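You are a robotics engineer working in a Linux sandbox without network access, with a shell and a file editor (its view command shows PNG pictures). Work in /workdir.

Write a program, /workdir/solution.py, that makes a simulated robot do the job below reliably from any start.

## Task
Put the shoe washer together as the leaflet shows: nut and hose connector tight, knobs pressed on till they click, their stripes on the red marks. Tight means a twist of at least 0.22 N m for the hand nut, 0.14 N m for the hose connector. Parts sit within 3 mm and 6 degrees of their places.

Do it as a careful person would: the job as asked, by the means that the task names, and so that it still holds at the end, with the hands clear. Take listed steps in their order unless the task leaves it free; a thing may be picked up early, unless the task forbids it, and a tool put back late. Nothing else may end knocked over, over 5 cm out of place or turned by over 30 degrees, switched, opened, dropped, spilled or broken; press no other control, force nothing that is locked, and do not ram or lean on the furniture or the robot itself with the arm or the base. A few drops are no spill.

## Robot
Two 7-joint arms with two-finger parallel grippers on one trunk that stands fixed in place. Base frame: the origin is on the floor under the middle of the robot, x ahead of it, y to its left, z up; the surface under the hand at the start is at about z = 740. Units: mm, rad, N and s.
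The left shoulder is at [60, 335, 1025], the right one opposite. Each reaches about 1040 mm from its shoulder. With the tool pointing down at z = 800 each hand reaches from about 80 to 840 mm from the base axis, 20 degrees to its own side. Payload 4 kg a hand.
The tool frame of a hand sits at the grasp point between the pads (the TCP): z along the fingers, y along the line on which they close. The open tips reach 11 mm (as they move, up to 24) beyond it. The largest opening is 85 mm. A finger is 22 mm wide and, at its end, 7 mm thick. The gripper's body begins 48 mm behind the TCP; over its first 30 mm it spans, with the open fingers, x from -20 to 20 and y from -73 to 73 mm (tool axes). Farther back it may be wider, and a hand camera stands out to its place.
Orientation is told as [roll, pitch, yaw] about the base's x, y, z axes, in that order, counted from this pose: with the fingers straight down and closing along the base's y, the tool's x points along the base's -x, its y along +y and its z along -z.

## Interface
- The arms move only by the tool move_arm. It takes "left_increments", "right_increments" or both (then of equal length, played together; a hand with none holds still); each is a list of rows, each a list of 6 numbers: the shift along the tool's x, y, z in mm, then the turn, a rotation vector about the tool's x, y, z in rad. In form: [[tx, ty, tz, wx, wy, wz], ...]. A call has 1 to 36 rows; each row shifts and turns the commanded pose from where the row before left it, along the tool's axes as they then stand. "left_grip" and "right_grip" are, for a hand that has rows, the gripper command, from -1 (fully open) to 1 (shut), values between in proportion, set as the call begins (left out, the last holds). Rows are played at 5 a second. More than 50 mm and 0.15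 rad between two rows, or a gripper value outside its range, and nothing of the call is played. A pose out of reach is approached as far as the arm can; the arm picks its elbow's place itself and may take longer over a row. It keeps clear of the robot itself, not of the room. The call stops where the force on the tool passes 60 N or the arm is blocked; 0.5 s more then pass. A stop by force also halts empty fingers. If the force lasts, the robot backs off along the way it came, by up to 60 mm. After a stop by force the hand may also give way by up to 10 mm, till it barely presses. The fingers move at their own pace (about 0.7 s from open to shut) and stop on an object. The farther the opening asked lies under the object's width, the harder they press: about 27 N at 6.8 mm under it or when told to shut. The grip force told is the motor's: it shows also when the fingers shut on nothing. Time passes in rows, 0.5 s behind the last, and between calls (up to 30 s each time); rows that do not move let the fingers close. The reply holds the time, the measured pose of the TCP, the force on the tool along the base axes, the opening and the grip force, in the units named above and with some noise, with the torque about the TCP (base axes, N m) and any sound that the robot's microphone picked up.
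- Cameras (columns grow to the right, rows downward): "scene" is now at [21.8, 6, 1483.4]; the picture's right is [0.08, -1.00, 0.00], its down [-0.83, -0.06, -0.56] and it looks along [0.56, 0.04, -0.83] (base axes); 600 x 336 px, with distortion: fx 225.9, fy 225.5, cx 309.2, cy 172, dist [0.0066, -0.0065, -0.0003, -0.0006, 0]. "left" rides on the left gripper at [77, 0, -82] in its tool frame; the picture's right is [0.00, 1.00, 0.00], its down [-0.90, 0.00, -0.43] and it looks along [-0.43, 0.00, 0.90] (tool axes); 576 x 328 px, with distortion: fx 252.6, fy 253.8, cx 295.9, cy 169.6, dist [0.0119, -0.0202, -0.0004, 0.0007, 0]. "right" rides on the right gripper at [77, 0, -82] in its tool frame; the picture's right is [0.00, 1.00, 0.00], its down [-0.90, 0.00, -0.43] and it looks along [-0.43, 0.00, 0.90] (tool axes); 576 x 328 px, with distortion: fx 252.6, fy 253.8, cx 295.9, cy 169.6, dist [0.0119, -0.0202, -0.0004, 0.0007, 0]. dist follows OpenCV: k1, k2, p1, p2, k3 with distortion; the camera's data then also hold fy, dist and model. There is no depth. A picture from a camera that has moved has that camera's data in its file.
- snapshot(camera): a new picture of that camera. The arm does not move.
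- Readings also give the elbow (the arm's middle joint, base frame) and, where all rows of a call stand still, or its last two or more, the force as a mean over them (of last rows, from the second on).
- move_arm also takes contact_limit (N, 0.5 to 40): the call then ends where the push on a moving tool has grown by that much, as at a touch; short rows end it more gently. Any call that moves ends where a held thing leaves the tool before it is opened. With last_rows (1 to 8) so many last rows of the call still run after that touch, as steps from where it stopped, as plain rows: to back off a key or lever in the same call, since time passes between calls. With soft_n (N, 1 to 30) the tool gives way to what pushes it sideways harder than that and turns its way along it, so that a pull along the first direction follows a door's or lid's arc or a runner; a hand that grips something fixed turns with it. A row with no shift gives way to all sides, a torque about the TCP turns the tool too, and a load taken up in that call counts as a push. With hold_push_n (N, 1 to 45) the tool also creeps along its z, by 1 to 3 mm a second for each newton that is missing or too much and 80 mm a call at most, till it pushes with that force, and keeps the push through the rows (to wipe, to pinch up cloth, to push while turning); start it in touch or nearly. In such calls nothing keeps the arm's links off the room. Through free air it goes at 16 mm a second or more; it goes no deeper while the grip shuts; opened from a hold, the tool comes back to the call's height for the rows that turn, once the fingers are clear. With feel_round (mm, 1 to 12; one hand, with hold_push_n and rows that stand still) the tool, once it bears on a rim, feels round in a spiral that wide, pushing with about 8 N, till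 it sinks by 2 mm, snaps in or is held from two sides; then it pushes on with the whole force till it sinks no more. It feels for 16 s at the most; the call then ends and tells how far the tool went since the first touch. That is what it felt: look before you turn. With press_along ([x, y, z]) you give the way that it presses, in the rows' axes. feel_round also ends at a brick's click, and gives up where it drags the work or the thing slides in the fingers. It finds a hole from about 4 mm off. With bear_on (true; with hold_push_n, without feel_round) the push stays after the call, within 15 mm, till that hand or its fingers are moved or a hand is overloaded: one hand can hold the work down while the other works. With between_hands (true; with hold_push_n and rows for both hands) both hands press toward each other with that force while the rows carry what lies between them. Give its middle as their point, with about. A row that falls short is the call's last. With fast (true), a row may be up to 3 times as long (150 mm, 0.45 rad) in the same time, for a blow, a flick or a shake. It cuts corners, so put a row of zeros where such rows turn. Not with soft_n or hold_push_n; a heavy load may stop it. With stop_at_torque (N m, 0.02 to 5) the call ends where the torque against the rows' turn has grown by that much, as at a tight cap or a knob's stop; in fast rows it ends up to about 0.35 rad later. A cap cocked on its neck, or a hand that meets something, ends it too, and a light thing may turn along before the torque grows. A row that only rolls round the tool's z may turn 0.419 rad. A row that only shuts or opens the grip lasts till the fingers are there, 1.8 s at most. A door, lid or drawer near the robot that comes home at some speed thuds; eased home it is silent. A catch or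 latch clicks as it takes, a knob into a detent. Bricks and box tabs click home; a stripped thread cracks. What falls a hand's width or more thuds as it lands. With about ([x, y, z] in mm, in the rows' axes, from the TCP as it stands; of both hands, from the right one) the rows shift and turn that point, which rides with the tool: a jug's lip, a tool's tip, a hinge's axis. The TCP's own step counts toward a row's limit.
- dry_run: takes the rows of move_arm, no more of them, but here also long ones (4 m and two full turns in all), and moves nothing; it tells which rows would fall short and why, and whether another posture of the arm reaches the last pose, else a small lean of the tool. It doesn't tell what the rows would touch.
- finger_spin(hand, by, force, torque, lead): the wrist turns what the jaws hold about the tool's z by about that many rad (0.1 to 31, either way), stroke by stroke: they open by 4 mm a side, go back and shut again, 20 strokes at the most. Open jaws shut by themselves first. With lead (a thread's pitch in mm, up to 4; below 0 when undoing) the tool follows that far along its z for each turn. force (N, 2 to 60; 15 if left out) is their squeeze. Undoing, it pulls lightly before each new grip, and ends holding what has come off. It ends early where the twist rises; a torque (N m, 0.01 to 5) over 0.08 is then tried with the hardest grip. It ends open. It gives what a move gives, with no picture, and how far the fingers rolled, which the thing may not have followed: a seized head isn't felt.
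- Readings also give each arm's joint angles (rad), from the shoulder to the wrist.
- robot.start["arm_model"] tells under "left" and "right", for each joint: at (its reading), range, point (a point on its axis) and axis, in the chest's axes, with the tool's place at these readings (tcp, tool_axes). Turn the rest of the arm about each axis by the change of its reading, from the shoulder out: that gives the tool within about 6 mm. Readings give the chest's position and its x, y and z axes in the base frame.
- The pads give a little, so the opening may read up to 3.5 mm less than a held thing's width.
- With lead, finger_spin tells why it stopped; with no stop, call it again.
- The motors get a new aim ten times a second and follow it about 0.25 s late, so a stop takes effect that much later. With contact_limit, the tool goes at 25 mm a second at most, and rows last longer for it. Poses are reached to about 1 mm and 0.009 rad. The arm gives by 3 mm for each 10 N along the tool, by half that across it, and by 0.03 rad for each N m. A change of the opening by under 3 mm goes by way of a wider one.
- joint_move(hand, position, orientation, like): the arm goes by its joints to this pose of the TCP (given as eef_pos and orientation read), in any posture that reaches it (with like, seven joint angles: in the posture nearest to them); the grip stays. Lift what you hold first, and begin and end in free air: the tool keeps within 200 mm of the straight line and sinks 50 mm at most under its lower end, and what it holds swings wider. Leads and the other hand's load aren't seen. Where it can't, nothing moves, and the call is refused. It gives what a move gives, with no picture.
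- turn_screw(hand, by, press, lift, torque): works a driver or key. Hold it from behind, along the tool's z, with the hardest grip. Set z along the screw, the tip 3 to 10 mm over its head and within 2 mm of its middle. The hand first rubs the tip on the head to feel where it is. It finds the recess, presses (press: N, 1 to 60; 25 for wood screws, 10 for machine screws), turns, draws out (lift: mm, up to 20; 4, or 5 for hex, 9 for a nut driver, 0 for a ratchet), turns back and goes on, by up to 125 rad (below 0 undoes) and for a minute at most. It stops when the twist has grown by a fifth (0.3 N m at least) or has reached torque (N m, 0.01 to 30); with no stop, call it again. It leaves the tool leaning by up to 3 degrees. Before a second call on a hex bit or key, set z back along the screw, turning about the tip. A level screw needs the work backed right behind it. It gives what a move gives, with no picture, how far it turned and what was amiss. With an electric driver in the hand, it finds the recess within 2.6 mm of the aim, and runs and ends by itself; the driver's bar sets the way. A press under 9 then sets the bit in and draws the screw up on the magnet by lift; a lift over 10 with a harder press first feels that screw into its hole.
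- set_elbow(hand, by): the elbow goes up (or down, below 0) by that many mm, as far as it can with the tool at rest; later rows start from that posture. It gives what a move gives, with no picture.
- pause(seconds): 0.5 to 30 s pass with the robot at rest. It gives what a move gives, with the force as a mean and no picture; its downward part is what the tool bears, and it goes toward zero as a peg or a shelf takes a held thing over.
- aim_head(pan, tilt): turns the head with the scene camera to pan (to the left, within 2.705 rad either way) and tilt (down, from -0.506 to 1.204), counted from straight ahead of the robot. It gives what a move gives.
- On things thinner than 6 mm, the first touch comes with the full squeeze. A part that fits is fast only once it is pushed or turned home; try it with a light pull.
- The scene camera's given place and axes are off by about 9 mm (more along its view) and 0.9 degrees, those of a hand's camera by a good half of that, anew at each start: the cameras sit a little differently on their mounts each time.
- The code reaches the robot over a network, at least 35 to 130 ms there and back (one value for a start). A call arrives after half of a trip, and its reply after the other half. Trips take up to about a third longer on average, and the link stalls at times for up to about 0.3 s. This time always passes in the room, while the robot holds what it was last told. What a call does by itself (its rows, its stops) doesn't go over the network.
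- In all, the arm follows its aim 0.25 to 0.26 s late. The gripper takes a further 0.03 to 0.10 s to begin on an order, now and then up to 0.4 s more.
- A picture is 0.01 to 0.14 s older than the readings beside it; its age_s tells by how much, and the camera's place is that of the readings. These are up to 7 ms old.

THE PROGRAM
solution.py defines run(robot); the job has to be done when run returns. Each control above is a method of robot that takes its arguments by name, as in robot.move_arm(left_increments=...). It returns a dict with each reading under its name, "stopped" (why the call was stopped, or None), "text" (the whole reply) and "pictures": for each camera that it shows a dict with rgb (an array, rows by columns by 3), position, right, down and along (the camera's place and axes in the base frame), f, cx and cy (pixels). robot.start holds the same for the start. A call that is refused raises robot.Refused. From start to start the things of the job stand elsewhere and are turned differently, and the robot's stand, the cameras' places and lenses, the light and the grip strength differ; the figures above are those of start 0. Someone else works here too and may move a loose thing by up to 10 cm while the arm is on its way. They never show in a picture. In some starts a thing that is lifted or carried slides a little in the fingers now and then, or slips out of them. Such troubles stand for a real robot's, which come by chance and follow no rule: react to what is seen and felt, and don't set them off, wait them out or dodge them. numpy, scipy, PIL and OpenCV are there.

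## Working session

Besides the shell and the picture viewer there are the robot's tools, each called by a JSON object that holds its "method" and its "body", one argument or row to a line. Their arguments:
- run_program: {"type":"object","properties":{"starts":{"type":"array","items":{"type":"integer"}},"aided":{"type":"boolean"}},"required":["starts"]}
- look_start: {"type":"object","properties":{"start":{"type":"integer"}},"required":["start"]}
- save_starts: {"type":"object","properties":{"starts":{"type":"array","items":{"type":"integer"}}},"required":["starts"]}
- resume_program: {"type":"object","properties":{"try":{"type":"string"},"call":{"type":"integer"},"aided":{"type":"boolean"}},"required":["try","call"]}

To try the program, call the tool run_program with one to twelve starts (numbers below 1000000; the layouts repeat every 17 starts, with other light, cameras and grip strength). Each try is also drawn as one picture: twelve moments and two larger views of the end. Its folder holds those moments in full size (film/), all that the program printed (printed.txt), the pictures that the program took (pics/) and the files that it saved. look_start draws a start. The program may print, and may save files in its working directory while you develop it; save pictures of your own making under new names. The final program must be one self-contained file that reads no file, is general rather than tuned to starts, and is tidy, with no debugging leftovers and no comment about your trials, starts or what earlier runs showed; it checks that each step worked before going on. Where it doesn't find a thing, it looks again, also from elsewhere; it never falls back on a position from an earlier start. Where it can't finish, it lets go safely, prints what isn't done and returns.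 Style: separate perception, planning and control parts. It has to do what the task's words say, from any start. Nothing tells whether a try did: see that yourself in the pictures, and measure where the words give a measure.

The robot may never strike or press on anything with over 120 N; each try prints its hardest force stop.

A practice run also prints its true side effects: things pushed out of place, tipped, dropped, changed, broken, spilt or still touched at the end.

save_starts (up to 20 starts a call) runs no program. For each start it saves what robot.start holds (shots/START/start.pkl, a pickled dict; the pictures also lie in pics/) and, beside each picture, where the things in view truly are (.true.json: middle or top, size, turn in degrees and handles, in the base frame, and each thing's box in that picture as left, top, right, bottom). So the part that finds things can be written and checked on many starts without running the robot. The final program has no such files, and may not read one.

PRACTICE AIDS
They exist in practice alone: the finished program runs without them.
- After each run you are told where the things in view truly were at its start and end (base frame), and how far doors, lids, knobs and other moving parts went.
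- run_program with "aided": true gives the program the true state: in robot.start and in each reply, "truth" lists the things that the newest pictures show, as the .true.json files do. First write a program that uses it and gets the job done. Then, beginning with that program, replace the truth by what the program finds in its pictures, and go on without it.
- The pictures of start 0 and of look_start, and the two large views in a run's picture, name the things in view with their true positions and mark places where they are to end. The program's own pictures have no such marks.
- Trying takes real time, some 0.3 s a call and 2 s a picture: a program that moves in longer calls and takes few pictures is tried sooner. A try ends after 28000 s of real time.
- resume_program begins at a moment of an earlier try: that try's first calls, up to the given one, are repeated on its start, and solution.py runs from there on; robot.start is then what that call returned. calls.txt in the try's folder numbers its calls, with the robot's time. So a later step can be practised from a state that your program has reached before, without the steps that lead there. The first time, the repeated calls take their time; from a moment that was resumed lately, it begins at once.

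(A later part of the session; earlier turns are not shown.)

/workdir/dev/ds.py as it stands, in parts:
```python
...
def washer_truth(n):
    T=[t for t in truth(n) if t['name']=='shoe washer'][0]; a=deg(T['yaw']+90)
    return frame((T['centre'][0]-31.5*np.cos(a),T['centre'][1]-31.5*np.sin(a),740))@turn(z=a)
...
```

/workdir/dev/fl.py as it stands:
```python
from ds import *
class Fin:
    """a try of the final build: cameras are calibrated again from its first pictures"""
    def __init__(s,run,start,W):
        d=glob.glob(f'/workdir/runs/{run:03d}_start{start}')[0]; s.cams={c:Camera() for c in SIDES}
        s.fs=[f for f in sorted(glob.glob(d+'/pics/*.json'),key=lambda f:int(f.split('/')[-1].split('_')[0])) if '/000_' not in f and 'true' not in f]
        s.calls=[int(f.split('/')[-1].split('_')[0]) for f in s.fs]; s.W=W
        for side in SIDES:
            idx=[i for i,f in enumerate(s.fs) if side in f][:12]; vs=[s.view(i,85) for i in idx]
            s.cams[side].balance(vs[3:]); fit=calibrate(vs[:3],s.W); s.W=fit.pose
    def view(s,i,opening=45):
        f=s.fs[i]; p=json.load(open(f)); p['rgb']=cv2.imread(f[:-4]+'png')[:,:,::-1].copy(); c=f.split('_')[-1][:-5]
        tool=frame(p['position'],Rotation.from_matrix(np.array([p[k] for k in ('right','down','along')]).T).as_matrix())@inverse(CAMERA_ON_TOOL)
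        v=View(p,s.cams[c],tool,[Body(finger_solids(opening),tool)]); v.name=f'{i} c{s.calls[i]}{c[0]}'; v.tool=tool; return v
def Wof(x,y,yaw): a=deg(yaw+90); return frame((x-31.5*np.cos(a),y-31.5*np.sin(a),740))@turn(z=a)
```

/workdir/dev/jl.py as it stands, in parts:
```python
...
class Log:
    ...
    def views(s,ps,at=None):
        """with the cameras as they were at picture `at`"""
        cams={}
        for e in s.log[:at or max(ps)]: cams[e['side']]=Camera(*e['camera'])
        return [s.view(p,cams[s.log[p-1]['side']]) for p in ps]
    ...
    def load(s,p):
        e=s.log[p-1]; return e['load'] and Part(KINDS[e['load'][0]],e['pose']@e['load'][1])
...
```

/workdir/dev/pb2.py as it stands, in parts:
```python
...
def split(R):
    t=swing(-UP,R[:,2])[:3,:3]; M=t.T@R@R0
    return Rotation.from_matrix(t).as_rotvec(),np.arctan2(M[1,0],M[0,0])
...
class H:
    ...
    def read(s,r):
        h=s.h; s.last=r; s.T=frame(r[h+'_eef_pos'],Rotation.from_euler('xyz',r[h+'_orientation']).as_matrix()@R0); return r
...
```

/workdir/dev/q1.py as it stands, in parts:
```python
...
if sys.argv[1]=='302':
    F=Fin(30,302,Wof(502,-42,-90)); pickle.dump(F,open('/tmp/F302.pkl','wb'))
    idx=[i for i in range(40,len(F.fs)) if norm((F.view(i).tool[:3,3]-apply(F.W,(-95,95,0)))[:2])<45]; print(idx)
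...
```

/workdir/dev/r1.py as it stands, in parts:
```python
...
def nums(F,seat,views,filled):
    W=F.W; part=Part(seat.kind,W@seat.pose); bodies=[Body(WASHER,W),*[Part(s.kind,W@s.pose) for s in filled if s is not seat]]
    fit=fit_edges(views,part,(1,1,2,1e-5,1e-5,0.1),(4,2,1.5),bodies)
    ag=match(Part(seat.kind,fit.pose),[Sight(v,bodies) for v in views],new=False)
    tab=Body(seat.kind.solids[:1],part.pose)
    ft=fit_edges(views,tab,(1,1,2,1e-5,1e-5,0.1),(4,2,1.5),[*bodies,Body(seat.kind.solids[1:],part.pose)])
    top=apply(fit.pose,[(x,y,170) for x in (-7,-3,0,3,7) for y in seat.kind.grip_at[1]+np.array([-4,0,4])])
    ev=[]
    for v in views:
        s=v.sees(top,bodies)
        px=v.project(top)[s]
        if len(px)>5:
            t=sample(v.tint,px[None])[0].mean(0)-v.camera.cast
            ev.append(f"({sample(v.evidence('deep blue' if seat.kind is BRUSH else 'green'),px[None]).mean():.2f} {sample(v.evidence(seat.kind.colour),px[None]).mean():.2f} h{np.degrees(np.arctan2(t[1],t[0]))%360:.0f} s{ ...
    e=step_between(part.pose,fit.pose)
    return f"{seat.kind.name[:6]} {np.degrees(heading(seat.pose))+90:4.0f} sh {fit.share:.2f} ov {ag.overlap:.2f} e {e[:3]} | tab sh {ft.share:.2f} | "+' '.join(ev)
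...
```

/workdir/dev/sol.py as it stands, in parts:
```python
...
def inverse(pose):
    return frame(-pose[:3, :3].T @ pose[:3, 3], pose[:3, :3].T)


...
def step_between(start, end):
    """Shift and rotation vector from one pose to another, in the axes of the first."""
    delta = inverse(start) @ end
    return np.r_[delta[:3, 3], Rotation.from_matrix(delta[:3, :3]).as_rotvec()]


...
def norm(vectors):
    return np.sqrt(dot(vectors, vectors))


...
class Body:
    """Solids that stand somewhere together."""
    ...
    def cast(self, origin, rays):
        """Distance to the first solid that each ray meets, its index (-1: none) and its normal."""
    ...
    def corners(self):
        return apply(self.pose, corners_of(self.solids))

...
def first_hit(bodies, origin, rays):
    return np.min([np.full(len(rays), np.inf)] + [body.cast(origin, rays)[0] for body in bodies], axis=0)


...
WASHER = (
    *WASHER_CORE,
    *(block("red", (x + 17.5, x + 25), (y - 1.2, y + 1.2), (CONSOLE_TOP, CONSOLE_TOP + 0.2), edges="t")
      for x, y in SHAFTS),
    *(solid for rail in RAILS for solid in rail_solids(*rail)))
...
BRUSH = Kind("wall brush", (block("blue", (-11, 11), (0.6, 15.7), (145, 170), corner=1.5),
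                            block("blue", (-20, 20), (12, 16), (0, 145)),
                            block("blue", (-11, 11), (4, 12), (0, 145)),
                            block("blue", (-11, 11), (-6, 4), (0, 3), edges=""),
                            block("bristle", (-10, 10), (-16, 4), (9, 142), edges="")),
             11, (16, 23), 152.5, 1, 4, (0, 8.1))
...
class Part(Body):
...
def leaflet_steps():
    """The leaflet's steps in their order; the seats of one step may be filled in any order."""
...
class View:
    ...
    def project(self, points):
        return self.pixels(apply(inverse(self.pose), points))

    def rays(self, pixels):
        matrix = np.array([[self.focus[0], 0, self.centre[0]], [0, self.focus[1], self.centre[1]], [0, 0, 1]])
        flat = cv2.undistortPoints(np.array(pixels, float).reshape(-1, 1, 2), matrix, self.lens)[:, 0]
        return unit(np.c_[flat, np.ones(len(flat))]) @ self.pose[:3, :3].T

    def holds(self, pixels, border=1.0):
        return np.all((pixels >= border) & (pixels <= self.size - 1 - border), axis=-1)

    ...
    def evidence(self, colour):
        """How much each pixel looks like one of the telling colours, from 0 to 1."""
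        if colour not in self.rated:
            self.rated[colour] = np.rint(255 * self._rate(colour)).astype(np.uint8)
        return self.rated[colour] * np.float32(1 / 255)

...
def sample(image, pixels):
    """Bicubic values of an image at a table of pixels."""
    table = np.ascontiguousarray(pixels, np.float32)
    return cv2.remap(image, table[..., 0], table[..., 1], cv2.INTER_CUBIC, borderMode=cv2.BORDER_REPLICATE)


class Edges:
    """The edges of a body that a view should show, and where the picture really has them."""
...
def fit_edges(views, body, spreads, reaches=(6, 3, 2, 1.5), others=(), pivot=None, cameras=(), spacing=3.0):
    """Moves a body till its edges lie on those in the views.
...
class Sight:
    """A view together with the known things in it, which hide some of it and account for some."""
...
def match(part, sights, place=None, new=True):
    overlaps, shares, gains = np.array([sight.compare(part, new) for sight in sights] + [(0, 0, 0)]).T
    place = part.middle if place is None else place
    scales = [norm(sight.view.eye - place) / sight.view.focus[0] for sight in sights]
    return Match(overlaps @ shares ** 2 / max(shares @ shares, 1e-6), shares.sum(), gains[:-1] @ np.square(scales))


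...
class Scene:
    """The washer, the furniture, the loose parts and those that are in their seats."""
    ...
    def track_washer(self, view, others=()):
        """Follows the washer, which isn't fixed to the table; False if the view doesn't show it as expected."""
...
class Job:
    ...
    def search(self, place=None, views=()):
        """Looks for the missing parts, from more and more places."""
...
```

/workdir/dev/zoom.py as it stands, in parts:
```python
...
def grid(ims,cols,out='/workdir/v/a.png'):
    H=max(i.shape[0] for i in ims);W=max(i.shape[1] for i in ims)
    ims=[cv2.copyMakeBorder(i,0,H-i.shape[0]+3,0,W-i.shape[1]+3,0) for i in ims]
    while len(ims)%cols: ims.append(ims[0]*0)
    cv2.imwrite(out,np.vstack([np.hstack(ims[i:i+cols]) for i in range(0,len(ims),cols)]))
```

```bash
cd /workdir; grep -h "seated wall brush\|seated lint" runs/02[2-9]_*/printed.txt | head -3; for f in runs/02[0-9]_*/printed.txt; do grep -h "seated wall brush\|seated lint" $f | sed "s|^|$(basename $(dirname $f)) |"; done | python3 -c "
import sys,re
R=[]
for l in sys.stdin:
    m=re.search(r'share[= ]+([\d.]+).*overlap[= ]+([\d.]+).*views[= ]+([\d.]+)',l)
    if m: R.append((float(m[1]),float(m[2]),float(m[3]),l.strip()[:170]))
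R.sort(); print(len(R))
for r in R[:45]: print(r[3])
print(); R.sort(key=lambda r:r[1])
for r in R[:12]: print(r[3])
"; grep -n "shoe washer" truth_all.txt | head -3
```

```text
t798 r1202 c431 p66 seated wall brush  share=0.78 overlap=0.86 views=0.92 error=[0.33 0.78 1.28 0.29]
t846 r1275 c459 p69 seated wall brush  share=0.82 overlap=0.79 views=0.90 error=[0.39 0.43 0.52 2.08]
t905 r1369 c495 p72 seated wall brush  share=0.83 overlap=0.81 views=0.88 error=[-0.26 0.72 0.97 -0.18]
410
020_start215 t880 r1609 c474 p67 seated wall brush  share=0.00 overlap=0.00 views=0.00 error=[0.00 0.00 0.00 0.00]
023_start219 t1028 r1704 c557 p68 seated lint filter  share=0.00 overlap=0.00 views=0.00 error=[0.00 0.00 0.00 0.00]
026_start224 t1728 r2769 c998 p168 seated wall brush  share=0.00 overlap=0.00 views=0.00 error=[0.00 0.00 0.00 0.00]
026_start226 t1053 r1689 c551 p77 seated wall brush  share=0.00 overlap=0.00 views=0.00 error=[0.00 0.00 0.00 0.00]
026_start229 t860 r1307 c446 p63 seated wall brush  share=0.00 overlap=0.00 views=0.00 error=[0.00 0.00 0.00 0.00]
020_start208 t1507 r2465 c811 p111 seated lint filter  share=0.47 overlap=0.91 views=0.97 error=[0.19 -0.65 0.07 1.85]
020_start209 t2005 r3355 c1037 p132 seated wall brush  share=0.52 overlap=0.88 views=2.84 error=[0.68 -0.47 0.20 2.08]
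026_start224 t2325 r3460 c1363 p241 seated lint filter  share=0.54 overlap=0.57 views=2.90 error=[-3.31 0.14 0.32 -4.35]
020_start208 t1784 r2923 c981 p126 seated lint filter  share=0.54 overlap=0.77 views=2.89 error=[-0.73 0.60 3.88 0.70]
023_start217 t1282 r1975 c694 p85 seated lint filter  share=0.55 overlap=0.69 views=2.94 error=[-0.80 -1.41 0.88 -2.69]
023_start223 t1286 r2214 c706 p89 seated lint filter  share=0.57 overlap=0.90 views=2.88 error=[0.95 0.34 -0.18 3.71]
026_start232 t1592 r2401 c872 p115 seated lint filter  share=0.58 overlap=0.67 views=2.96 error=[1.29 -1.27 0.05 4.22]
023_start216 t1582 r2477 c886 p114 seated lint filter  share=0.58 overlap=0.90 views=2.86 error=[0.39 -0.15 -0.31 1.84]
020_start215 t1442 r2443 c800 p104 seated lint filter  share=0.59 overlap=0.62 views=2.61 error=[1.39 -0.40 0.94 3.48]
020_start209 t2005 r3358 c1037 p132 seated lint filter  share=0.59 overlap=0.90 views=2.52 error=[-0.67 -0.68 -0.48 -3.25]
023_start218 t1483 r2299 c793 p103 seated lint filter  share=0.60 overlap=0.87 views=2.31 error=[1.31 0.04 -1.20 5.12]
023_start222 t1786 r3277 c1012 p129 seated lint filter  share=0.62 overlap=0.86 views=2.88 error=[0.76 -1.06 1.74 5.07]
023_start216 t1582 r2477 c886 p114 seated wall brush  share=0.62 overlap=0.89 views=2.24 error=[0.11 -0.93 0.57 4.59]
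026_start228 t1333 r2414 c718 p89 seated lint filter  share=0.62 overlap=0.91 views=2.95 error=[-0.10 -0.90 0.10 3.84]
023_start216 t1582 r2477 c886 p114 seated lint filter  share=0.63 overlap=0.81 views=2.89 error=[-0.13 -1.54 2.15 -3.36]
020_start215 t1442 r2443 c800 p104 seated lint filter  share=0.63 overlap=0.82 views=2.45 error=[-0.93 -0.30 0.40 -3.11]
026_start226 t1660 r2785 c908 p119 seated lint filter  share=0.63 overlap=0.90 views=2.49 error=[-1.43 0.28 -1.32 -3.70]
020_start209 t1470 r2709 c808 p102 seated lint filter  share=0.65 overlap=0.49 views=1.00 error=[0.58 -1.30 0.82 0.44]
023_start217 t989 r1449 c524 p67 seated lint filter  share=0.65 overlap=0.85 views=0.92 error=[-0.35 0.40 0.25 0.25]
023_start216 t1582 r2476 c886 p114 seated wall brush  share=0.65 overlap=0.85 views=2.65 error=[-0.55 -2.10 1.56 -1.68]
020_start209 t2005 r3357 c1037 p132 seated wall brush  share=0.65 overlap=0.86 views=2.69 error=[0.82 -0.58 0.18 -1.41]
023_start218 t1483 r2299 c793 p103 seated lint filter  share=0.65 overlap=0.86 views=2.91 error=[-0.18 -1.97 2.69 -3.12]
020_start215 t1116 r1895 c598 p81 seated lint filter  share=0.66 overlap=0.43 views=0.95 error=[-0.53 0.98 -0.24 -0.03]
023_start223 t1286 r2214 c706 p89 seated lint filter  share=0.66 overlap=0.82 views=2.78 error=[-0.45 -0.72 0.30 -4.57]
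023_start222 t1786 r3277 c1012 p129 seated lint filter  share=0.66 overlap=0.90 views=2.46 error=[0.87 -0.99 0.03 0.14]
026_start232 t1280 r1846 c690 p99 seated lint filter  share=0.67 overlap=0.54 views=0.94 error=[0.46 0.71 -0.06 3.74]
026_start228 t1333 r2414 c718 p89 seated lint filter  share=0.67 overlap=0.70 views=2.95 error=[-0.15 -0.49 0.36 -4.40]
026_start225 t1611 r2790 c866 p111 seated lint filter  share=0.67 overlap=0.71 views=2.97 error=[2.06 -0.83 1.23 5.57]
023_start223 t1011 r1648 c548 p71 seated lint filter  share=0.67 overlap=0.87 views=0.91 error=[0.20 1.20 0.91 0.32]
020_start209 t2005 r3357 c1037 p132 seated lint filter  share=0.67 overlap=0.87 views=2.87 error=[1.10 -1.05 1.87 4.75]
020_start206 t1359 r2424 c747 p103 seated wall brush  share=0.67 overlap=0.89 views=2.07 error=[-1.01 -1.10 0.64 -3.57]
026_start232 t1212 r1746 c654 p94 seated lint filter  share=0.68 overlap=0.40 views=0.99 error=[-0.73 0.34 0.23 0.01]
026_start227 t786 r1211 c411 p53 seated wall brush  share=0.68 overlap=0.79 views=0.91 error=[0.15 0.23 0.92 -0.98]
026_start232 t1592 r2399 c872 p115 seated wall brush  share=0.68 overlap=0.82 views=2.16 error=[0.35 -0.54 0.59 -3.94]
020_start209 t746 r1725 c414 p54 seated wall brush  share=0.68 overlap=0.84 views=0.92 error=[0.06 0.53 0.92 -0.95]
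026_start230 t1335 r2351 c724 p88 seated wall brush  share=0.68 overlap=0.84 views=2.51 error=[-0.93 0.05 0.59 -1.20]
020_start215 t653 r1325 c355 p54 seated wall brush  share=0.68 overlap=0.87 views=0.92 error=[0.44 1.03 1.15 0.91]
026_start232 t1592 r2400 c872 p115 seated lint filter  share=0.68 overlap=0.88 views=2.35 error=[0.54 1.06 -0.38 -2.77]
023_start217 t1282 r1975 c694 p85 seated lint filter  share=0.68 overlap=0.88 views=2.83 error=[0.09 -0.38 0.60 -0.22]
026_start231 t1473 r2375 c785 p93 seated lint filter  share=0.69 overlap=0.70 views=2.96 error=[-1.39 -1.15 0.96 -2.35]

020_start215 t880 r1609 c474 p67 seated wall brush  share=0.00 overlap=0.00 views=0.00 error=[0.00 0.00 0.00 0.00]
023_start219 t1028 r1704 c557 p68 seated lint filter  share=0.00 overlap=0.00 views=0.00 error=[0.00 0.00 0.00 0.00]
026_start224 t1728 r2769 c998 p168 seated wall brush  share=0.00 overlap=0.00 views=0.00 error=[0.00 0.00 0.00 0.00]
026_start226 t1053 r1689 c551 p77 seated wall brush  share=0.00 overlap=0.00 views=0.00 error=[0.00 0.00 0.00 0.00]
026_start229 t860 r1307 c446 p63 seated wall brush  share=0.00 overlap=0.00 views=0.00 error=[0.00 0.00 0.00 0.00]
020_start215 t1167 r1968 c631 p86 seated lint filter  share=0.93 overlap=0.34 views=0.98 error=[-0.55 -0.54 0.32 -0.65]
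026_start232 t1212 r1746 c654 p94 seated lint filter  share=0.68 overlap=0.40 views=0.99 error=[-0.73 0.34 0.23 0.01]
023_start219 t1037 r1715 c563 p70 seated lint filter  share=0.86 overlap=0.41 views=1.56 error=[-0.75 -0.14 0.50 -0.54]
020_start205 t1234 r2156 c637 p90 seated lint filter  share=0.96 overlap=0.41 views=0.99 error=[1.06 0.40 0.17 -2.35]
020_start215 t1116 r1895 c598 p81 seated lint filter  share=0.66 overlap=0.43 views=0.95 error=[-0.53 0.98 -0.24 -0.03]
023_start223 t1073 r1782 c580 p74 seated lint filter  share=0.83 overlap=0.44 views=0.65 error=[0.03 -0.77 1.54 -0.73]
023_start222 t1271 r2089 c688 p92 seated lint filter  share=0.85 overlap=0.44 views=0.98 error=[0.90 0.49 0.02 -2.77]
7:   shoe washer [482.0, 0.0, 863.0] [318.0, 381.0, 247.0] -90.0 0 [740.0, 987.0] 
23:   shoe washer [465.0, 13.0, 863.0] [318.0, 381.0, 247.0] -87.0 0 [740.0, 987.0] 
41:   shoe washer [409.0, -65.0, 863.0] [318.0, 381.0, 247.0] -94.0 0 [740.0, 987.0] 
```

```bash
cd /workdir/dev; export OMP_NUM_THREADS=1 OPENBLAS_NUM_THREADS=1; cat > r2.py <<'E'
from fl import *
import sys
steps=leaflet_steps(); allseats=[s for st in steps for s in st]; rails=steps[7]+steps[8]
def nums(W,seat,views,filled):
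    part=Part(seat.kind,W@seat.pose); bodies=[Body(WASHER,W),*[Part(s.kind,W@s.pose) for s in filled if s is not seat]]
    fit=fit_edges(views,part,(1,1,2,1e-5,1e-5,0.1),(4,2,1.5),bodies)
    ag=match(Part(seat.kind,fit.pose),[Sight(v,bodies) for v in views],new=False)
    tab=Body(seat.kind.solids[:1],part.pose); rest=Body(seat.kind.solids[1:],part.pose)
    ft=fit_edges(views,tab,(1,1,2,1e-5,1e-5,0.1),(4,2,1.5),[*bodies,rest])
    cnt=sum(Edges(v,Body(tab.solids,ft.pose),[*bodies,rest]).count for v in views)
    # colour of the tab
    col=[]
    for v in views:
        c=v.project(tab.corners()); lo,hi=c.min(0),c.max(0)
        if np.any(hi-lo>300): continue
        px=np.stack(np.meshgrid(np.linspace(lo[0],hi[0],14),np.linspace(lo[1],hi[1],14)),-1).reshape(-1,2); px=px[v.holds(px)]
        if not len(px): continue
        r=v.rays(px); d=Body(tab.solids,ft.pose).cast(v.eye,r)[0]; ok=(d<1e4)&(first_hit([*v.screens,*bodies],v.eye,r)>d)
        if ok.sum(): col+=list(sample(v.evidence('deep blue' if seat.kind is BRUSH else 'green'),px[ok][None])[0])
    return (fit.share,ag.overlap,ag.views,ft.share,cnt,np.mean(col) if col else np.nan,*step_between(part.pose,fit.pose)[:3],*step_between(part.pose,ft.pose)[:3])
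def track(W,vs,filled):
    sc=Scene(W); sc.filled={s:s.pose for s in filled}
    for v in vs: sc.track_washer(v)
    return sc.washer
out=[]
for d in sys.argv[2:]:
    run,n=int(d.split('/')[-1][:3]),int(d.split('start')[-1])
    try: F=Fin(run,n,washer_truth(n%17))
    except Exception as e: print(d,e); continue
    vs=[F.view(i,85) for i in (0,1,2)]
    for s in rails: out.append(('first',n,rails.index(s),False,*nums(F.W,s,vs,[])))
    N=len(F.fs)
    if n not in (300,):
        vs=[F.view(i,85) for i in (N-3,N-2,N-1)]; W=track(F.W,vs,allseats)
        for s in rails: out.append(('last',n,rails.index(s),not(n==302 and rails.index(s)==2),*nums(W,s,vs,allseats)))
    filled=allseats[:7]; W=F.W
    for l in open(d+'/printed.txt'):
        m=re.match(r't\d+ r\d+ c(\d+) p(\d+) seated (wall|lint)',l)
        if m and int(m[1]) in F.calls and len(filled)<15:
            i=F.calls.index(int(m[1])); v=F.view(i,30); W=track(W,[v],filled)
            near=min(rails,key=lambda s:norm((W@s.pose-v.tool)[:2,3]))
            if norm((W@near.pose-v.tool)[:2,3])>45 or near in filled: continue
            filled=filled+[near]
            for s in rails:
                if s is near or (s not in filled and norm((s.pose-near.pose)[:2,3])<130): out.append(('one',n,rails.index(s),s in filled,*nums(W,s,[v],filled)))
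    pickle.dump(out,open(sys.argv[1],'wb'))
E
(timeout 200 python3 r2.py /tmp/ra.pkl ../runs/030_start30[0-4] ../runs/026_* &  timeout 200 python3 r2.py /tmp/rb.pkl ../runs/030_start30[5-8] ../runs/023_*; wait) 2>&1 | tail; cat > r3.py <<'E'
import pickle,numpy as np
np.set_printoptions(precision=2,suppress=True,linewidth=200)
R=pickle.load(open('/tmp/ra.pkl','rb'))+pickle.load(open('/tmp/rb.pkl','rb'))
for tag in ('first','last','one'):
  for kind in (0,1):
    for lab in (True,False):
        r=[x for x in R if x[0]==tag and (x[2]>=6)==kind and x[3]==lab]
        if not r: continue
        A=np.array([x[4:10] for x in r]); print(tag,'filter' if kind else 'brush',lab,len(r))
        for q in (0,2,10,50,90,98,100): print('   ',q,np.nanpercentile(A,q,axis=0), np.nanpercentile((A[:,0]+A[:,3])/2,q).round(2))
E
python3 r3.py
```

```text
t0 r80 c0 p0 washer  share=0.94 moved=[0.06 -0.67 0.02] doubt=[0.10 0.09 0.06]
t0 r82 c0 p0 washer  share=0.96 moved=[0.32 0.11 -0.02] doubt=[0.09 0.09 0.05]
t0 r82 c0 p0 washer  share=0.94 moved=[-1.21 -0.72 0.00] doubt=[0.07 0.08 0.03]
t0 r82 c0 p0 washer  share=0.97 moved=[0.26 0.48 -0.03] doubt=[0.10 0.09 0.05]
t0 r82 c0 p0 washer  share=0.98 moved=[0.54 0.25 0.00] doubt=[0.11 0.09 0.05]
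t0 r88 c0 p0 washer  share=0.93 moved=[0.59 -0.17 -0.17] doubt=[0.09 0.09 0.05]
t0 r88 c0 p0 washer  share=0.94 moved=[0.65 -0.31 -0.19] doubt=[0.09 0.08 0.05]
t0 r89 c0 p0 washer  share=0.93 moved=[0.74 -0.24 -0.22] doubt=[0.10 0.11 0.05]
t0 r91 c0 p0 washer  share=0.89 moved=[-0.21 -0.08 0.02] doubt=[0.07 0.07 0.04]
t0 r91 c0 p0 washer  share=0.74 moved=[0.14 -0.35 -0.14] doubt=[0.08 0.08 0.04]
first brush False 156
    0 [ 0.18  0.54  1.01  0.1  14.   -0.  ] 0.21
    2 [ 0.22  0.57  1.21  0.2  21.3   0.  ] 0.29
    10 [ 0.29  0.6   1.53  0.26 42.    0.  ] 0.31
    50 [ 0.41  0.67  2.38  0.4  84.5   0.  ] 0.4
    90 [  0.57   0.74   2.77   0.5  116.5    0.  ] 0.53
    98 [  0.63   0.81   2.85   0.61 137.3    0.02] 0.58
    100 [  0.69   0.85   2.92   0.67 142.     0.05] 0.63
first filter False 52
    0 [ 0.21  0.49  1.16  0.2  45.    0.22] 0.21
    2 [ 0.21  0.5   1.19  0.22 45.    0.23] 0.25
    10 [ 0.28  0.55  1.44  0.27 50.6   0.28] 0.3
    50 [ 0.37  0.66  2.25  0.37 83.    0.41] 0.37
    90 [  0.45   0.72   2.79   0.48 103.9    0.57] 0.45
    98 [  0.53   0.74   2.87   0.51 111.     0.66] 0.5
    100 [  0.63   0.74   2.91   0.54 145.     0.73] 0.58
last brush True 149
    0 [ 0.57  0.76  0.74  0.68 19.    0.5 ] 0.68
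    2 [ 0.64  0.79  1.35  0.71 24.96  0.6 ] 0.72
    10 [ 0.68  0.8   1.88  0.78 40.    0.72] 0.74
    50 [ 0.77  0.83  2.54  0.83 70.    0.89] 0.8
    90 [ 0.84  0.88  2.76  0.92 86.4   0.97] 0.86
    98 [ 0.88  0.9   2.86  0.97 93.04  0.98] 0.89
    100 [  0.88   0.9    2.9    1.   103.     0.99] 0.92
last brush False 1
    0 [ 0.41  0.66  2.19  0.53 49.    0.  ] 0.47
    2 [ 0.41  0.66  2.19  0.53 49.    0.  ] 0.47
    10 [ 0.41  0.66  2.19  0.53 49.    0.  ] 0.47
    50 [ 0.41  0.66  2.19  0.53 49.    0.  ] 0.47
    90 [ 0.41  0.66  2.19  0.53 49.    0.  ] 0.47
    98 [ 0.41  0.66  2.19  0.53 49.    0.  ] 0.47
    100 [ 0.41  0.66  2.19  0.53 49.    0.  ] 0.47
last filter True 50
    0 [ 0.53  0.57  1.98  0.46 41.    0.39] 0.49
    2 [ 0.55  0.63  2.01  0.73 41.98  0.75] 0.65
    10 [ 0.61  0.69  2.31  0.76 51.6   0.78] 0.69
    50 [ 0.68  0.87  2.81  0.84 66.    0.97] 0.77
    90 [ 0.76  0.9   2.95  0.93 75.    0.98] 0.83
    98 [ 0.8   0.91  2.98  0.96 82.02  0.99] 0.86
    100 [ 0.81  0.91  2.98  0.97 83.    0.99] 0.87
one brush True 5
    0 [ 0.43  0.    0.85  0.4  20.    0.  ] 0.41
    2 [ 0.44  0.01  0.85  0.42 20.4   0.  ] 0.43
    10 [ 0.5   0.05  0.87  0.5  22.    0.  ] 0.5
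    50 [ 0.66  0.24  0.9   0.65 29.    0.  ] 0.67
    90 [ 0.8   0.66  0.94  0.76 34.    0.31] 0.77
    98 [ 0.82  0.74  0.96  0.79 35.6   0.37] 0.8
    100 [ 0.83  0.76  0.97  0.8  36.    0.38] 0.81
one brush False 8
    0 [0. 0. 0. 0. 0. 0.] 0.0
    2 [0. 0. 0. 0. 0. 0.] 0.0
    10 [0. 0. 0. 0. 0. 0.] 0.0
    50 [ 0.4   0.4   0.87  0.44 22.    0.06] 0.42
    90 [ 0.51  0.75  0.92  0.82 31.8   0.52] 0.66
    98 [ 0.52  0.77  0.92  0.86 35.16  0.81] 0.69
    100 [ 0.52  0.78  0.92  0.86 36.    0.89] 0.69
one filter True 1
    0 [ 0.28  0.13  0.97  0.3  20.    0.12] 0.29
    2 [ 0.28  0.13  0.97  0.3  20.    0.12] 0.29
    10 [ 0.28  0.13  0.97  0.3  20.    0.12] 0.29
    50 [ 0.28  0.13  0.97  0.3  20.    0.12] 0.29
    90 [ 0.28  0.13  0.97  0.3  20.    0.12] 0.29
    98 [ 0.28  0.13  0.97  0.3  20.    0.12] 0.29
    100 [ 0.28  0.13  0.97  0.3  20.    0.12] 0.29
one filter False 4
    0 [ 0.36  0.15  0.87  0.32 20.    0.2 ] 0.4
    2 [ 0.36  0.18  0.88  0.33 20.12  0.22] 0.41
    10 [ 0.39  0.33  0.88  0.36 20.6   0.29] 0.43
    50 [ 0.47  0.76  0.92  0.54 26.    0.58] 0.5
    90 [ 0.53  0.79  0.95  0.64 34.2   0.79] 0.54
    98 [ 0.55  0.8   0.96  0.64 35.64  0.84] 0.55
    100 [ 0.55  0.8   0.96  0.64 36.    0.85] 0.55
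```

```bash
cd /workdir/dev; export OMP_NUM_THREADS=1 OPENBLAS_NUM_THREADS=1; python3 - <<'E'
s=open('r2.py').read()
s=s.replace("if m and int(m[1]) in F.calls and len(filled)<15:","if m and len(filled)<15:").replace("i=F.calls.index(int(m[1]));","i=int(m[2])-1;")
s=s.replace("    for s in rails: out.append(('first'","    for s in []: out.append(('first'").replace("if n not in (300,):","if 0:")
open('r4.py','w').write(s)
E
(timeout 200 python3 r4.py /tmp/rc.pkl ../runs/026_* ../runs/020_start20[5-8] &  timeout 200 python3 r4.py /tmp/rd.pkl ../runs/023_* ../runs/020_start209 ../runs/020_start21*; wait) 2>&1 | grep -v " washer  share" | tail; sed -i "s|^R=.*|R=[x for f in 'ab' for x in pickle.load(open(f'/tmp/r{f}.pkl','rb')) if x[0]!='one']+[x for f in 'cd' for x in pickle.load(open(f'/tmp/r{f}.pkl','rb'))]|" r3.py; python3 r3.py | sed -n '/^one/,$p'; python3 - <<'E'
exec(open('r3.py').read().split('for tag')[0])
for x in R:
    if x[3] and (x[7]<0.7 or x[9]<0.5) or not x[3] and x[2]>=6 and x[7]>0.55 or not x[3] and x[2]<6 and x[9]>0.1: print(x[:4],np.array(x[4:]))
E
```

```text
one brush True 150
    0 [0.   0.   0.   0.   0.   0.17] 0.0
    2 [0.   0.   0.   0.   0.   0.32] 0.0
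    10 [ 0.71  0.75  0.61  0.71 18.    0.47] 0.72
    50 [ 0.84  0.82  0.9   0.85 21.    0.84] 0.84
    90 [ 0.93  0.85  0.94  0.95 26.1   0.92] 0.93
    98 [ 0.96  0.89  1.    1.   29.    0.96] 0.95
    100 [ 1.    0.94  1.    1.   41.    0.98] 0.98
one brush False 100
    0 [0. 0. 0. 0. 0. 0.] 0.0
    2 [0. 0. 0. 0. 0. 0.] 0.0
    10 [ 0.29  0.55  0.7   0.32 19.    0.  ] 0.35
    50 [ 0.43  0.65  0.9   0.54 25.    0.  ] 0.48
    90 [ 0.63  0.74  0.94  0.71 31.1   0.  ] 0.66
    98 [ 0.74  0.8   0.96  0.8  36.02  0.  ] 0.74
    100 [ 0.78  0.87  0.96  0.83 40.    0.  ] 0.77
one filter True 49
    0 [0.   0.   0.   0.   0.   0.35] 0.0
    2 [ 0.43  0.32  0.53  0.48 16.32  0.39] 0.46
    10 [ 0.67  0.44  0.58  0.61 18.    0.51] 0.72
    50 [ 0.85  0.71  0.92  0.89 21.    0.88] 0.85
    90 [ 0.95  0.87  0.98  0.96 22.    0.98] 0.93
    98 [ 1.    0.91  1.    1.   27.16  1.01] 0.99
    100 [ 1.    0.93  1.    1.   31.    1.01] 1.0
one filter False 100
    0 [ 0.    0.    0.    0.    0.   -0.02] 0.0
    2 [0.   0.   0.   0.   0.   0.01] 0.0
    10 [0.23 0.18 0.19 0.09 4.8  0.31] 0.24
    50 [ 0.44  0.75  0.93  0.52 21.    0.74] 0.47
    90 [ 0.6   0.84  0.98  0.64 25.    0.84] 0.59
    98 [ 0.69  0.85  0.99  0.74 35.    0.91] 0.67
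    100 [ 0.75  0.89  1.    0.83 35.    0.93] 0.75
('last', 302, 5, True) [ 0.74  0.8   2.71  0.69 81.    0.89  0.32 -0.79  1.27 -0.78 -0.76  1.47]
('last', 224, 6, True) [ 0.53  0.57  2.88  0.46 70.    0.39 -3.09 -0.1   0.18 -0.78  0.15  2.36]
('last', 232, 5, True) [ 0.76  0.84  2.69  0.68 75.    0.89  0.58 -0.41  0.32 -0.01  0.49 -0.22]
('last', 216, 0, True) [ 0.84  0.8   2.8   0.86 85.    0.5   0.47 -0.62  0.29 -0.79 -0.35 -0.04]
('one', 224, 4, True) [ 0.74  0.83  0.89  0.61 27.    0.88  0.3   0.32  0.47 -0.51  0.5   0.12]
('one', 224, 6, False) [ 0.56  0.23  0.82  0.62 24.    0.3   0.06  0.93  0.43  0.1   1.32  0.17]
('one', 224, 5, True) [ 0.92  0.81  0.93  0.83 18.    0.43 -0.35  0.72 -0.09  0.31  0.73  0.25]
('one', 224, 1, True) [ 0.  0.  0.  0.  0. nan  0.  0.  0.  0.  0.  0.]
('one', 224, 0, True) [ 0.71  0.81  0.97  0.72 18.    0.34 -0.06  0.02  0.66 -0.04  0.    0.53]
('one', 225, 6, False) [ 0.6   0.43  0.91  0.56 18.    0.4   0.51 -0.08 -0.45  0.27 -0.09 -0.46]
('one', 225, 5, True) [ 0.82  0.79  0.87  0.76 17.    0.48  1.08 -1.58  0.76  0.96 -1.77  0.71]
('one', 225, 0, True) [ 0.85  0.74  1.    0.88 17.    0.41 -0.41 -0.51 -0.   -0.49 -0.35 -0.03]
('one', 226, 6, False) [ 0.43  0.84  0.97  0.57 20.    0.82 -1.84 -0.78  0.32  0.02 -0.46 -0.47]
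('one', 226, 0, True) [ 0.  0.  0.  0.  0. nan  0.  0.  0.  0.  0.  0.]
('one', 226, 7, False) [ 0.75  0.84  0.11  0.75  8.    0.82 -0.56  0.2  -0.8  -0.56  0.2  -0.8 ]
('one', 227, 6, False) [ 0.7   0.16  0.91  0.64 22.    0.21 -0.23 -0.67 -0.06 -0.36  0.2  -0.29]
('one', 228, 0, True) [ 0.64  0.85  0.95  0.59 17.    0.48 -0.44  0.68  0.14  0.81  0.64  0.13]
('one', 229, 5, True) [ 0.  0.  0.  0.  0. nan  0.  0.  0.  0.  0.  0.]
('one', 229, 0, True) [ 0.96  0.74  0.88  0.94 18.    0.47  0.06 -0.6   0.36  0.17 -0.8   0.31]
('one', 230, 0, True) [ 0.86  0.91  0.53  0.95 21.    0.46  0.47 -0.08  0.54  0.55 -0.37  0.44]
('one', 230, 7, False) [0.3  0.51 0.6  0.83 7.   0.38 0.13 0.88 0.98 0.08 0.85 0.77]
('one', 231, 7, False) [ 0.55  0.41  0.96  0.63 19.    0.43 -0.33 -0.46 -0.34 -0.32 -0.22 -0.58]
('one', 232, 5, True) [ 0.74  0.79  0.75  0.89 18.    0.47 -0.16  0.04  0.04 -0.08 -0.04  0.11]
('one', 232, 0, True) [ 0.85  0.79  0.77  0.78 18.    0.47  0.06 -0.1   0.19  0.1  -0.15  0.17]
('one', 232, 6, True) [ 0.79  0.42  0.98  0.89 18.    0.39 -0.04  0.69  0.24 -0.07  1.1  -0.14]
('one', 232, 7, True) [ 0.7   0.54  0.93  0.67 18.    0.69  0.44  0.66 -0.24 -0.7   1.22  0.31]
('one', 205, 6, False) [ 0.43  0.7   0.9   0.68 34.    0.57  0.53  1.25  2.38 -0.03  1.94  3.5 ]
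('one', 205, 0, True) [ 0.78  0.7   0.83  0.72 18.    0.46  0.92 -1.36  0.58  0.88 -1.25  0.57]
('one', 205, 7, True) [ 0.96  0.4   1.    0.61 18.    0.46  2.01  0.31  0.53  1.47 -0.26  0.54]
('one', 206, 3, True) [ 0.83  0.79  0.54  0.81 21.    0.42  0.75 -0.99  1.4   0.68 -1.12  1.23]
('one', 206, 7, False) [ 0.6   0.73  0.96  0.62 21.    0.67 -1.18 -0.71  0.49 -0.38 -0.24  0.22]
('one', 206, 7, False) [ 0.65  0.85  0.96  0.68 22.    0.8   1.25 -0.58  0.56  0.13 -0.23 -0.05]
('one', 206, 0, True) [ 0.81  0.75  0.62  0.8  20.    0.48  0.25  0.4   0.28  0.26  0.44  0.05]
('one', 207, 7, False) [ 0.52  0.77  0.98  0.64 22.    0.73 -1.13 -0.54  0.67  0.22 -0.29 -0.55]
('one', 207, 1, True) [ 0.88  0.72  0.99  0.89 18.    0.33 -0.    0.52  0.09  0.1   0.77 -0.28]
('one', 207, 0, True) [ 0.62  0.7   1.    0.78 18.    0.25  0.63  1.28  0.45  0.42  1.05  0.35]
('one', 208, 7, False) [ 0.62  0.34  0.49  0.6   5.    0.01 -0.06  0.17 -0.29 -0.03  0.16  0.22]
('one', 208, 7, True) [ 0.45  0.91  0.97  0.5  18.    0.99  0.31 -1.05 -0.1   0.59 -0.98 -0.29]
('one', 216, 6, False) [ 0.38  0.73  0.92  0.57 22.    0.79 -0.9   1.15  0.5  -0.42 -0.67 -1.1 ]
('one', 216, 0, True) [ 0.73  0.56  0.98  0.74 19.    0.17 -0.2   1.06  0.26 -0.32  1.09  0.19]
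('one', 217, 6, False) [ 0.59  0.19  0.91  0.74 19.    0.33  0.02  0.86  0.01 -0.13  0.79  0.11]
('one', 217, 6, False) [ 0.47  0.66  0.72  0.57 14.    0.51  0.32  0.73  0.15  0.2   0.66  0.39]
('one', 217, 0, True) [ 0.71  0.76  0.93  0.78 18.    0.46  0.11 -0.82  0.29  0.25 -0.97  0.29]
('one', 218, 7, False) [ 0.48  0.81  0.98  0.62 24.    0.79 -1.76 -1.11  0.2  -0.38 -0.7  -0.49]
('one', 218, 6, False) [ 0.57  0.84  0.85  0.67 18.    0.87  0.14 -0.37 -0.24 -0.09 -0.34 -0.62]
('one', 218, 0, True) [ 0.73  0.85  0.94  0.61 18.    0.55 -0.36  0.34  0.54  0.22  0.31  0.41]
('one', 218, 7, False) [ 0.38  0.72  0.92  0.61 33.    0.54 -0.09  1.74  3.39  0.05  1.86  3.49]
('one', 219, 6, False) [ 0.3   0.8   0.92  0.58 23.    0.83 -1.01  0.54 -0.54  0.36 -0.38 -0.05]
('one', 219, 6, False) [ 0.2   0.75  0.92  0.69 32.    0.58 -0.08  1.58  2.64 -0.23  2.04  3.92]
('one', 219, 7, False) [ 0.5   0.8   0.97  0.58 24.    0.76 -1.8  -0.86  0.54 -0.75 -0.34  0.17]
('one', 219, 7, False) [ 0.48  0.56  0.79  0.73 14.    0.46 -0.64  1.58  0.47 -0.4   1.33  0.61]
('one', 219, 6, True) [ 0.93  0.48  0.99  0.71 17.    0.49 -0.2   0.8  -0.13 -0.04 -0.44 -0.06]
('one', 219, 7, True) [ 0.  0.  0.  0.  0. nan  0.  0.  0.  0.  0.  0.]
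('one', 220, 4, True) [ 0.73  0.86  0.91  0.69 26.    0.89 -0.04  0.2   0.73 -0.26  0.41  0.58]
('one', 220, 6, False) [ 0.42  0.17  0.86  0.59 22.    0.19 -0.21 -0.42 -0.05  0.55 -0.32  0.45]
('one', 220, 5, True) [ 0.85  0.8   0.87  0.78 18.    0.5  -0.67  0.2   0.31 -0.47 -0.01  0.12]
('one', 220, 0, True) [ 0.81  0.77  0.81  0.83 18.    0.38 -0.2   0.31  0.08  0.02  0.4   0.04]
('one', 221, 4, True) [ 0.78  0.82  0.93  0.67 21.    0.88  0.52  0.52  0.92 -0.21  0.64  0.52]
('one', 221, 7, False) [ 0.65  0.77  0.68  0.62 13.    0.56  0.05  0.43  0.47  0.14  0.29  0.59]
('one', 221, 6, True) [ 0.92  0.85  0.89  0.57 21.    0.99  0.2  -0.63 -0.82  0.03  0.46 -0.07]
('one', 222, 2, True) [ 0.78  0.81  0.89  0.67 21.    0.88 -0.1   0.9   0.92  0.05  1.07  0.92]
('one', 222, 6, False) [ 0.36  0.81  0.96  0.56 25.    0.85  1.16 -0.96  0.24  0.18 -0.54 -0.33]
('one', 222, 6, False) [ 0.43  0.71  0.93  0.63 35.    0.58 -0.14  1.46  3.08 -0.62  1.55  3.37]
('one', 222, 6, True) [ 0.69  0.43  0.99  0.89 18.    0.44 -0.18 -0.46 -0.15 -0.18 -1.31 -0.  ]
('one', 223, 6, False) [ 0.39  0.75  0.91  0.71 35.    0.6  -0.18  1.58  3.11 -0.14  1.63  3.25]
('one', 209, 7, False) [ 0.47  0.82  0.96  0.62 22.    0.79 -1.25 -0.78 -0.05 -0.23 -0.65 -0.67]
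('one', 209, 6, False) [ 0.44  0.84  0.95  0.71 21.    0.81 -1.62 -0.86  0.59 -0.16 -0.44 -0.24]
('one', 209, 0, True) [ 0.69  0.79  1.    0.61 18.    0.51  0.77  0.15  0.34  0.78  0.33  0.29]
('one', 209, 6, True) [ 0.73  0.49  1.    0.61 18.    0.62  0.4  -0.91  0.7   0.08 -1.07  0.42]
('one', 210, 7, False) [ 0.5   0.82  0.98  0.62 24.    0.77 -1.86 -0.51  0.97 -0.66 -0.16  0.25]
('one', 210, 6, False) [ 0.6   0.83  0.96  0.6  20.    0.82 -1.79 -0.75  0.84 -0.2  -0.42 -0.15]
('one', 210, 7, False) [ 0.43  0.37  0.84  0.6  25.    0.35 -0.21  0.14 -0.06 -0.04  1.3  -0.07]
('one', 211, 4, True) [ 0.83  0.83  0.9   0.7  23.    0.91 -0.25  0.28  0.58 -0.42  0.61  0.61]
('one', 211, 0, True) [ 0.81  0.82  0.88  0.88 17.    0.47 -0.38 -0.26 -0.32 -0.46 -0.08 -0.39]
('one', 215, 7, False) [ 0.44  0.68  0.95  0.6  24.    0.62  0.72  0.02 -0.22 -0.36  0.82  1.14]
('one', 215, 1, True) [ 0.78  0.83  0.81  0.67 18.    0.34 -0.07 -1.93  0.79  0.1  -1.96  0.8 ]
('one', 215, 6, False) [ 0.56  0.89  0.16  0.56  9.    0.93 -0.04  0.23  0.2  -0.04  0.23  0.2 ]
('one', 215, 5, True) [ 0.  0.  0.  0.  0. nan  0.  0.  0.  0.  0.  0.]
('one', 215, 0, True) [ 0.85  0.68  0.88  0.89 18.    0.23 -0.13 -1.36  0.19 -0.27 -1.39  0.14]
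('one', 215, 7, True) [ 0.66  0.45  0.95  0.61 18.    0.55 -0.54  0.82 -0.29 -0.23  0.92 -0.07]
('one', 215, 6, True) [ 0.93  0.33  0.98  0.83 18.    0.35 -0.4  -0.48  0.29 -0.43 -1.1  -0.01]
```

```bash
cd /workdir; cat runs/030_start302/printed.txt | cut -c1-200 | head -30; awk 'NR>=300 && NR<=420' runs/030_start302/calls.txt | cut -c1-150 | head -130
```

```text
Trying again: the wall brush didn't go in.
Trying again: the hose connector left the fingers.
The shoe washer is together.
300 624.3 s move_arm
301 625.3 s move_arm
302 626.3 s move_arm
303 627.3 s move_arm
304 628.3 s move_arm
305 629.3 s move_arm
306 630.1 s move_arm
307 631.1 s move_arm
308 631.9 s move_arm
309 632.9 s move_arm
310 634.7 s move_arm
311 636.7 s move_arm
312 636.8 s snapshot
313 638.1 s dry_run
314 645.7 s move_arm
315 645.8 s snapshot
316 646.2 s dry_run
317 647.4 s move_arm
318 649.0 s move_arm
319 650.2 s move_arm
320 652.2 s move_arm
321 653.4 s move_arm
322 654.4 s move_arm
323 656.0 s move_arm
324 656.1 s dry_run
325 662.4 s move_arm
326 662.4 s snapshot
327 664.2 s move_arm
328 665.4 s move_arm
329 666.8 s move_arm
330 669.4 s move_arm
331 670.7 s move_arm
332 672.1 s move_arm
333 673.6 s move_arm
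334 675.6 s move_arm
335 680.8 s move_arm
336 682.0 s move_arm
337 683.7 s move_arm
338 684.9 s move_arm
339 685.9 s move_arm
340 688.9 s move_arm
341 689.0 s snapshot
342 689.8 s dry_run
343 695.2 s move_arm
344 695.3 s snapshot
345 695.7 s dry_run
346 696.9 s move_arm
347 698.5 s move_arm
348 700.5 s move_arm
349 701.7 s move_arm
350 702.7 s move_arm
351 704.3 s move_arm
352 704.4 s dry_run
353 710.2 s move_arm
354 710.3 s snapshot
355 712.3 s move_arm
356 713.7 s move_arm
357 716.3 s move_arm
358 717.7 s move_arm
359 719.1 s move_arm
360 720.5 s move_arm
361 722.6 s move_arm
362 726.9 s move_arm
363 728.4 s move_arm
364 729.7 s move_arm
365 730.7 s move_arm
366 732.0 s move_arm
367 734.0 s move_arm
368 735.2 s move_arm
369 736.6 s move_arm
370 739.6 s move_arm
371 739.7 s snapshot
372 740.4 s dry_run
373 747.0 s move_arm
374 747.1 s dry_run
375 751.7 s move_arm
376 751.8 s snapshot
377 752.1 s dry_run
378 753.7 s move_arm
379 755.5 s move_arm
380 757.5 s move_arm
381 758.8 s move_arm
382 759.7 s move_arm
383 761.3 s move_arm
384 761.5 s dry_run
385 766.9 s move_arm
386 766.9 s snapshot
387 768.9 s move_arm
388 770.1 s move_arm
389 771.5 s move_arm
390 774.1 s move_arm
391 775.5 s move_arm
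392 776.9 s move_arm
393 778.2 s move_arm
394 779.6 s move_arm
395 779.8 s dry_run
396 780.9 s move_arm
397 781.0 s snapshot
398 782.8 s move_arm
399 784.0 s move_arm
400 785.2 s move_arm
401 786.4 s move_arm
402 787.8 s move_arm
403 790.4 s move_arm
404 791.7 s move_arm
405 793.1 s move_arm
406 794.6 s move_arm
407 796.6 s move_arm
408 801.9 s move_arm
409 803.1 s move_arm
410 804.8 s move_arm
411 806.0 s move_arm
412 807.0 s move_arm
413 810.2 s move_arm
414 810.3 s snapshot
415 810.8 s dry_run
416 814.0 s move_arm
417 814.1 s snapshot
418 814.4 s dry_run
419 815.6 s move_arm
420 817.2 s move_arm
```

```bash
cd /workdir/dev; export OMP_NUM_THREADS=1 OPENBLAS_NUM_THREADS=1; cat > r5.py <<'E'
import sys; sys.argv=sys.argv[:1]+['/tmp/x.pkl']
from r2 import *
F=pickle.load(open('/tmp/F302.pkl','rb'))
for i in range(38,53):
    v=F.view(i,30); near=min(rails,key=lambda s:norm((F.W@s.pose-v.tool)[:2,3]))
    print(i,F.calls[i],F.fs[i][-10:],'tool',(inverse(F.W)@v.tool)[:3,3],'near',rails.index(near),np.array(nums(F.W,rails[2],[v],allseats[:7])))
ims=[]
for i in range(42,51):
    v=F.view(i,30); im=np.clip(v.rgb[:,:,::-1]*1.2,0,255).astype(np.uint8).copy(); cv2.putText(im,v.name,(5,20),0,.6,(0,255,255)); ims.append(im)
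grid(ims,3)
E
python3 r5.py
```

```text
38 234 right.json tool [-155.87 -239.4   132.49] near 4 [ 0.  0.  0.  0.  0. nan  0.  0.  0.  0.  0.  0.]
39 245 right.json tool [  4.28  -0.14 289.06] near 0 [ 0.72  0.85  0.51  0.    0.     nan -0.86 -0.25  0.    0.    0.    0.  ]
40 250 right.json tool [  3.56   0.35 323.41] near 0 [ 0.54  0.57  0.98  0.16 31.    0.    1.    0.04 -1.6   0.16 -0.17 -1.44]
41 256 _left.json tool [117.66 533.84 114.47] near 6 [ 0.  0.  0.  0.  0. nan  0.  0.  0.  0.  0.  0.]
42 266 _left.json tool [ -2.63  -0.01 271.52] near 3 [ 0.12  0.85  0.59  0.   10.    0.   -0.28 -0.19 -1.77  0.    0.    0.  ]
43 353 _left.json tool [ -3.09  -0.14 329.84] near 3 [ 0.25  0.65  0.95  0.38 53.    0.    0.21 -0.22  0.02  0.16 -0.19 -0.13]
44 356 _left.json tool [171.73 351.19 264.46] near 1 [ 0.  0.  0.  0.  0. nan  0.  0.  0.  0.  0.  0.]
45 368 _left.json tool [-137.31   -0.13  424.89] near 3 [ 0.39  0.73  0.93  0.39 36.    0.   -0.05  0.2   0.53  0.17 -0.17  0.  ]
46 384 _left.json tool [-139.06   -0.76  460.39] near 3 [ 0.36  0.74  0.92  0.39 28.    0.   -0.16  0.13  0.29  0.2   0.28  0.74]
47 387 _left.json tool [-15.17 221.16 265.05] near 6 [0.  0.  0.1 0.  0.  nan 0.  0.  0.  0.  0.  0. ]
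48 397 _left.json tool [-97.34  96.23 425.82] near 2 [ 0.37  0.78  0.84  0.65 23.    0.35  0.83  1.74 -0.86  0.86  1.99 -0.95]
49 415 _left.json tool [-97.77  96.68 457.31] near 2 [ 0.45  0.62  0.87  0.68 22.    0.    0.23  0.73 -0.32  0.07  0.5  -0.12]
50 420 right.json tool [ 266.58 -200.91  268.52] near 5 [ 0.  0.  0.  0.  0. nan  0.  0.  0.  0.  0.  0.]
51 431 right.json tool [-99.99 -96.95 427.23] near 4 [ 0.36  0.63  0.9   0.53 35.   -0.   -0.19 -0.05 -0.44  0.17 -0.19 -0.33]
52 442 right.json tool [-99.79 -99.96 427.88] near 4 [ 0.37  0.62  0.9   0.4  30.    0.   -0.49 -0.15 -0.8  -0.12 -0.26 -0.59]
```

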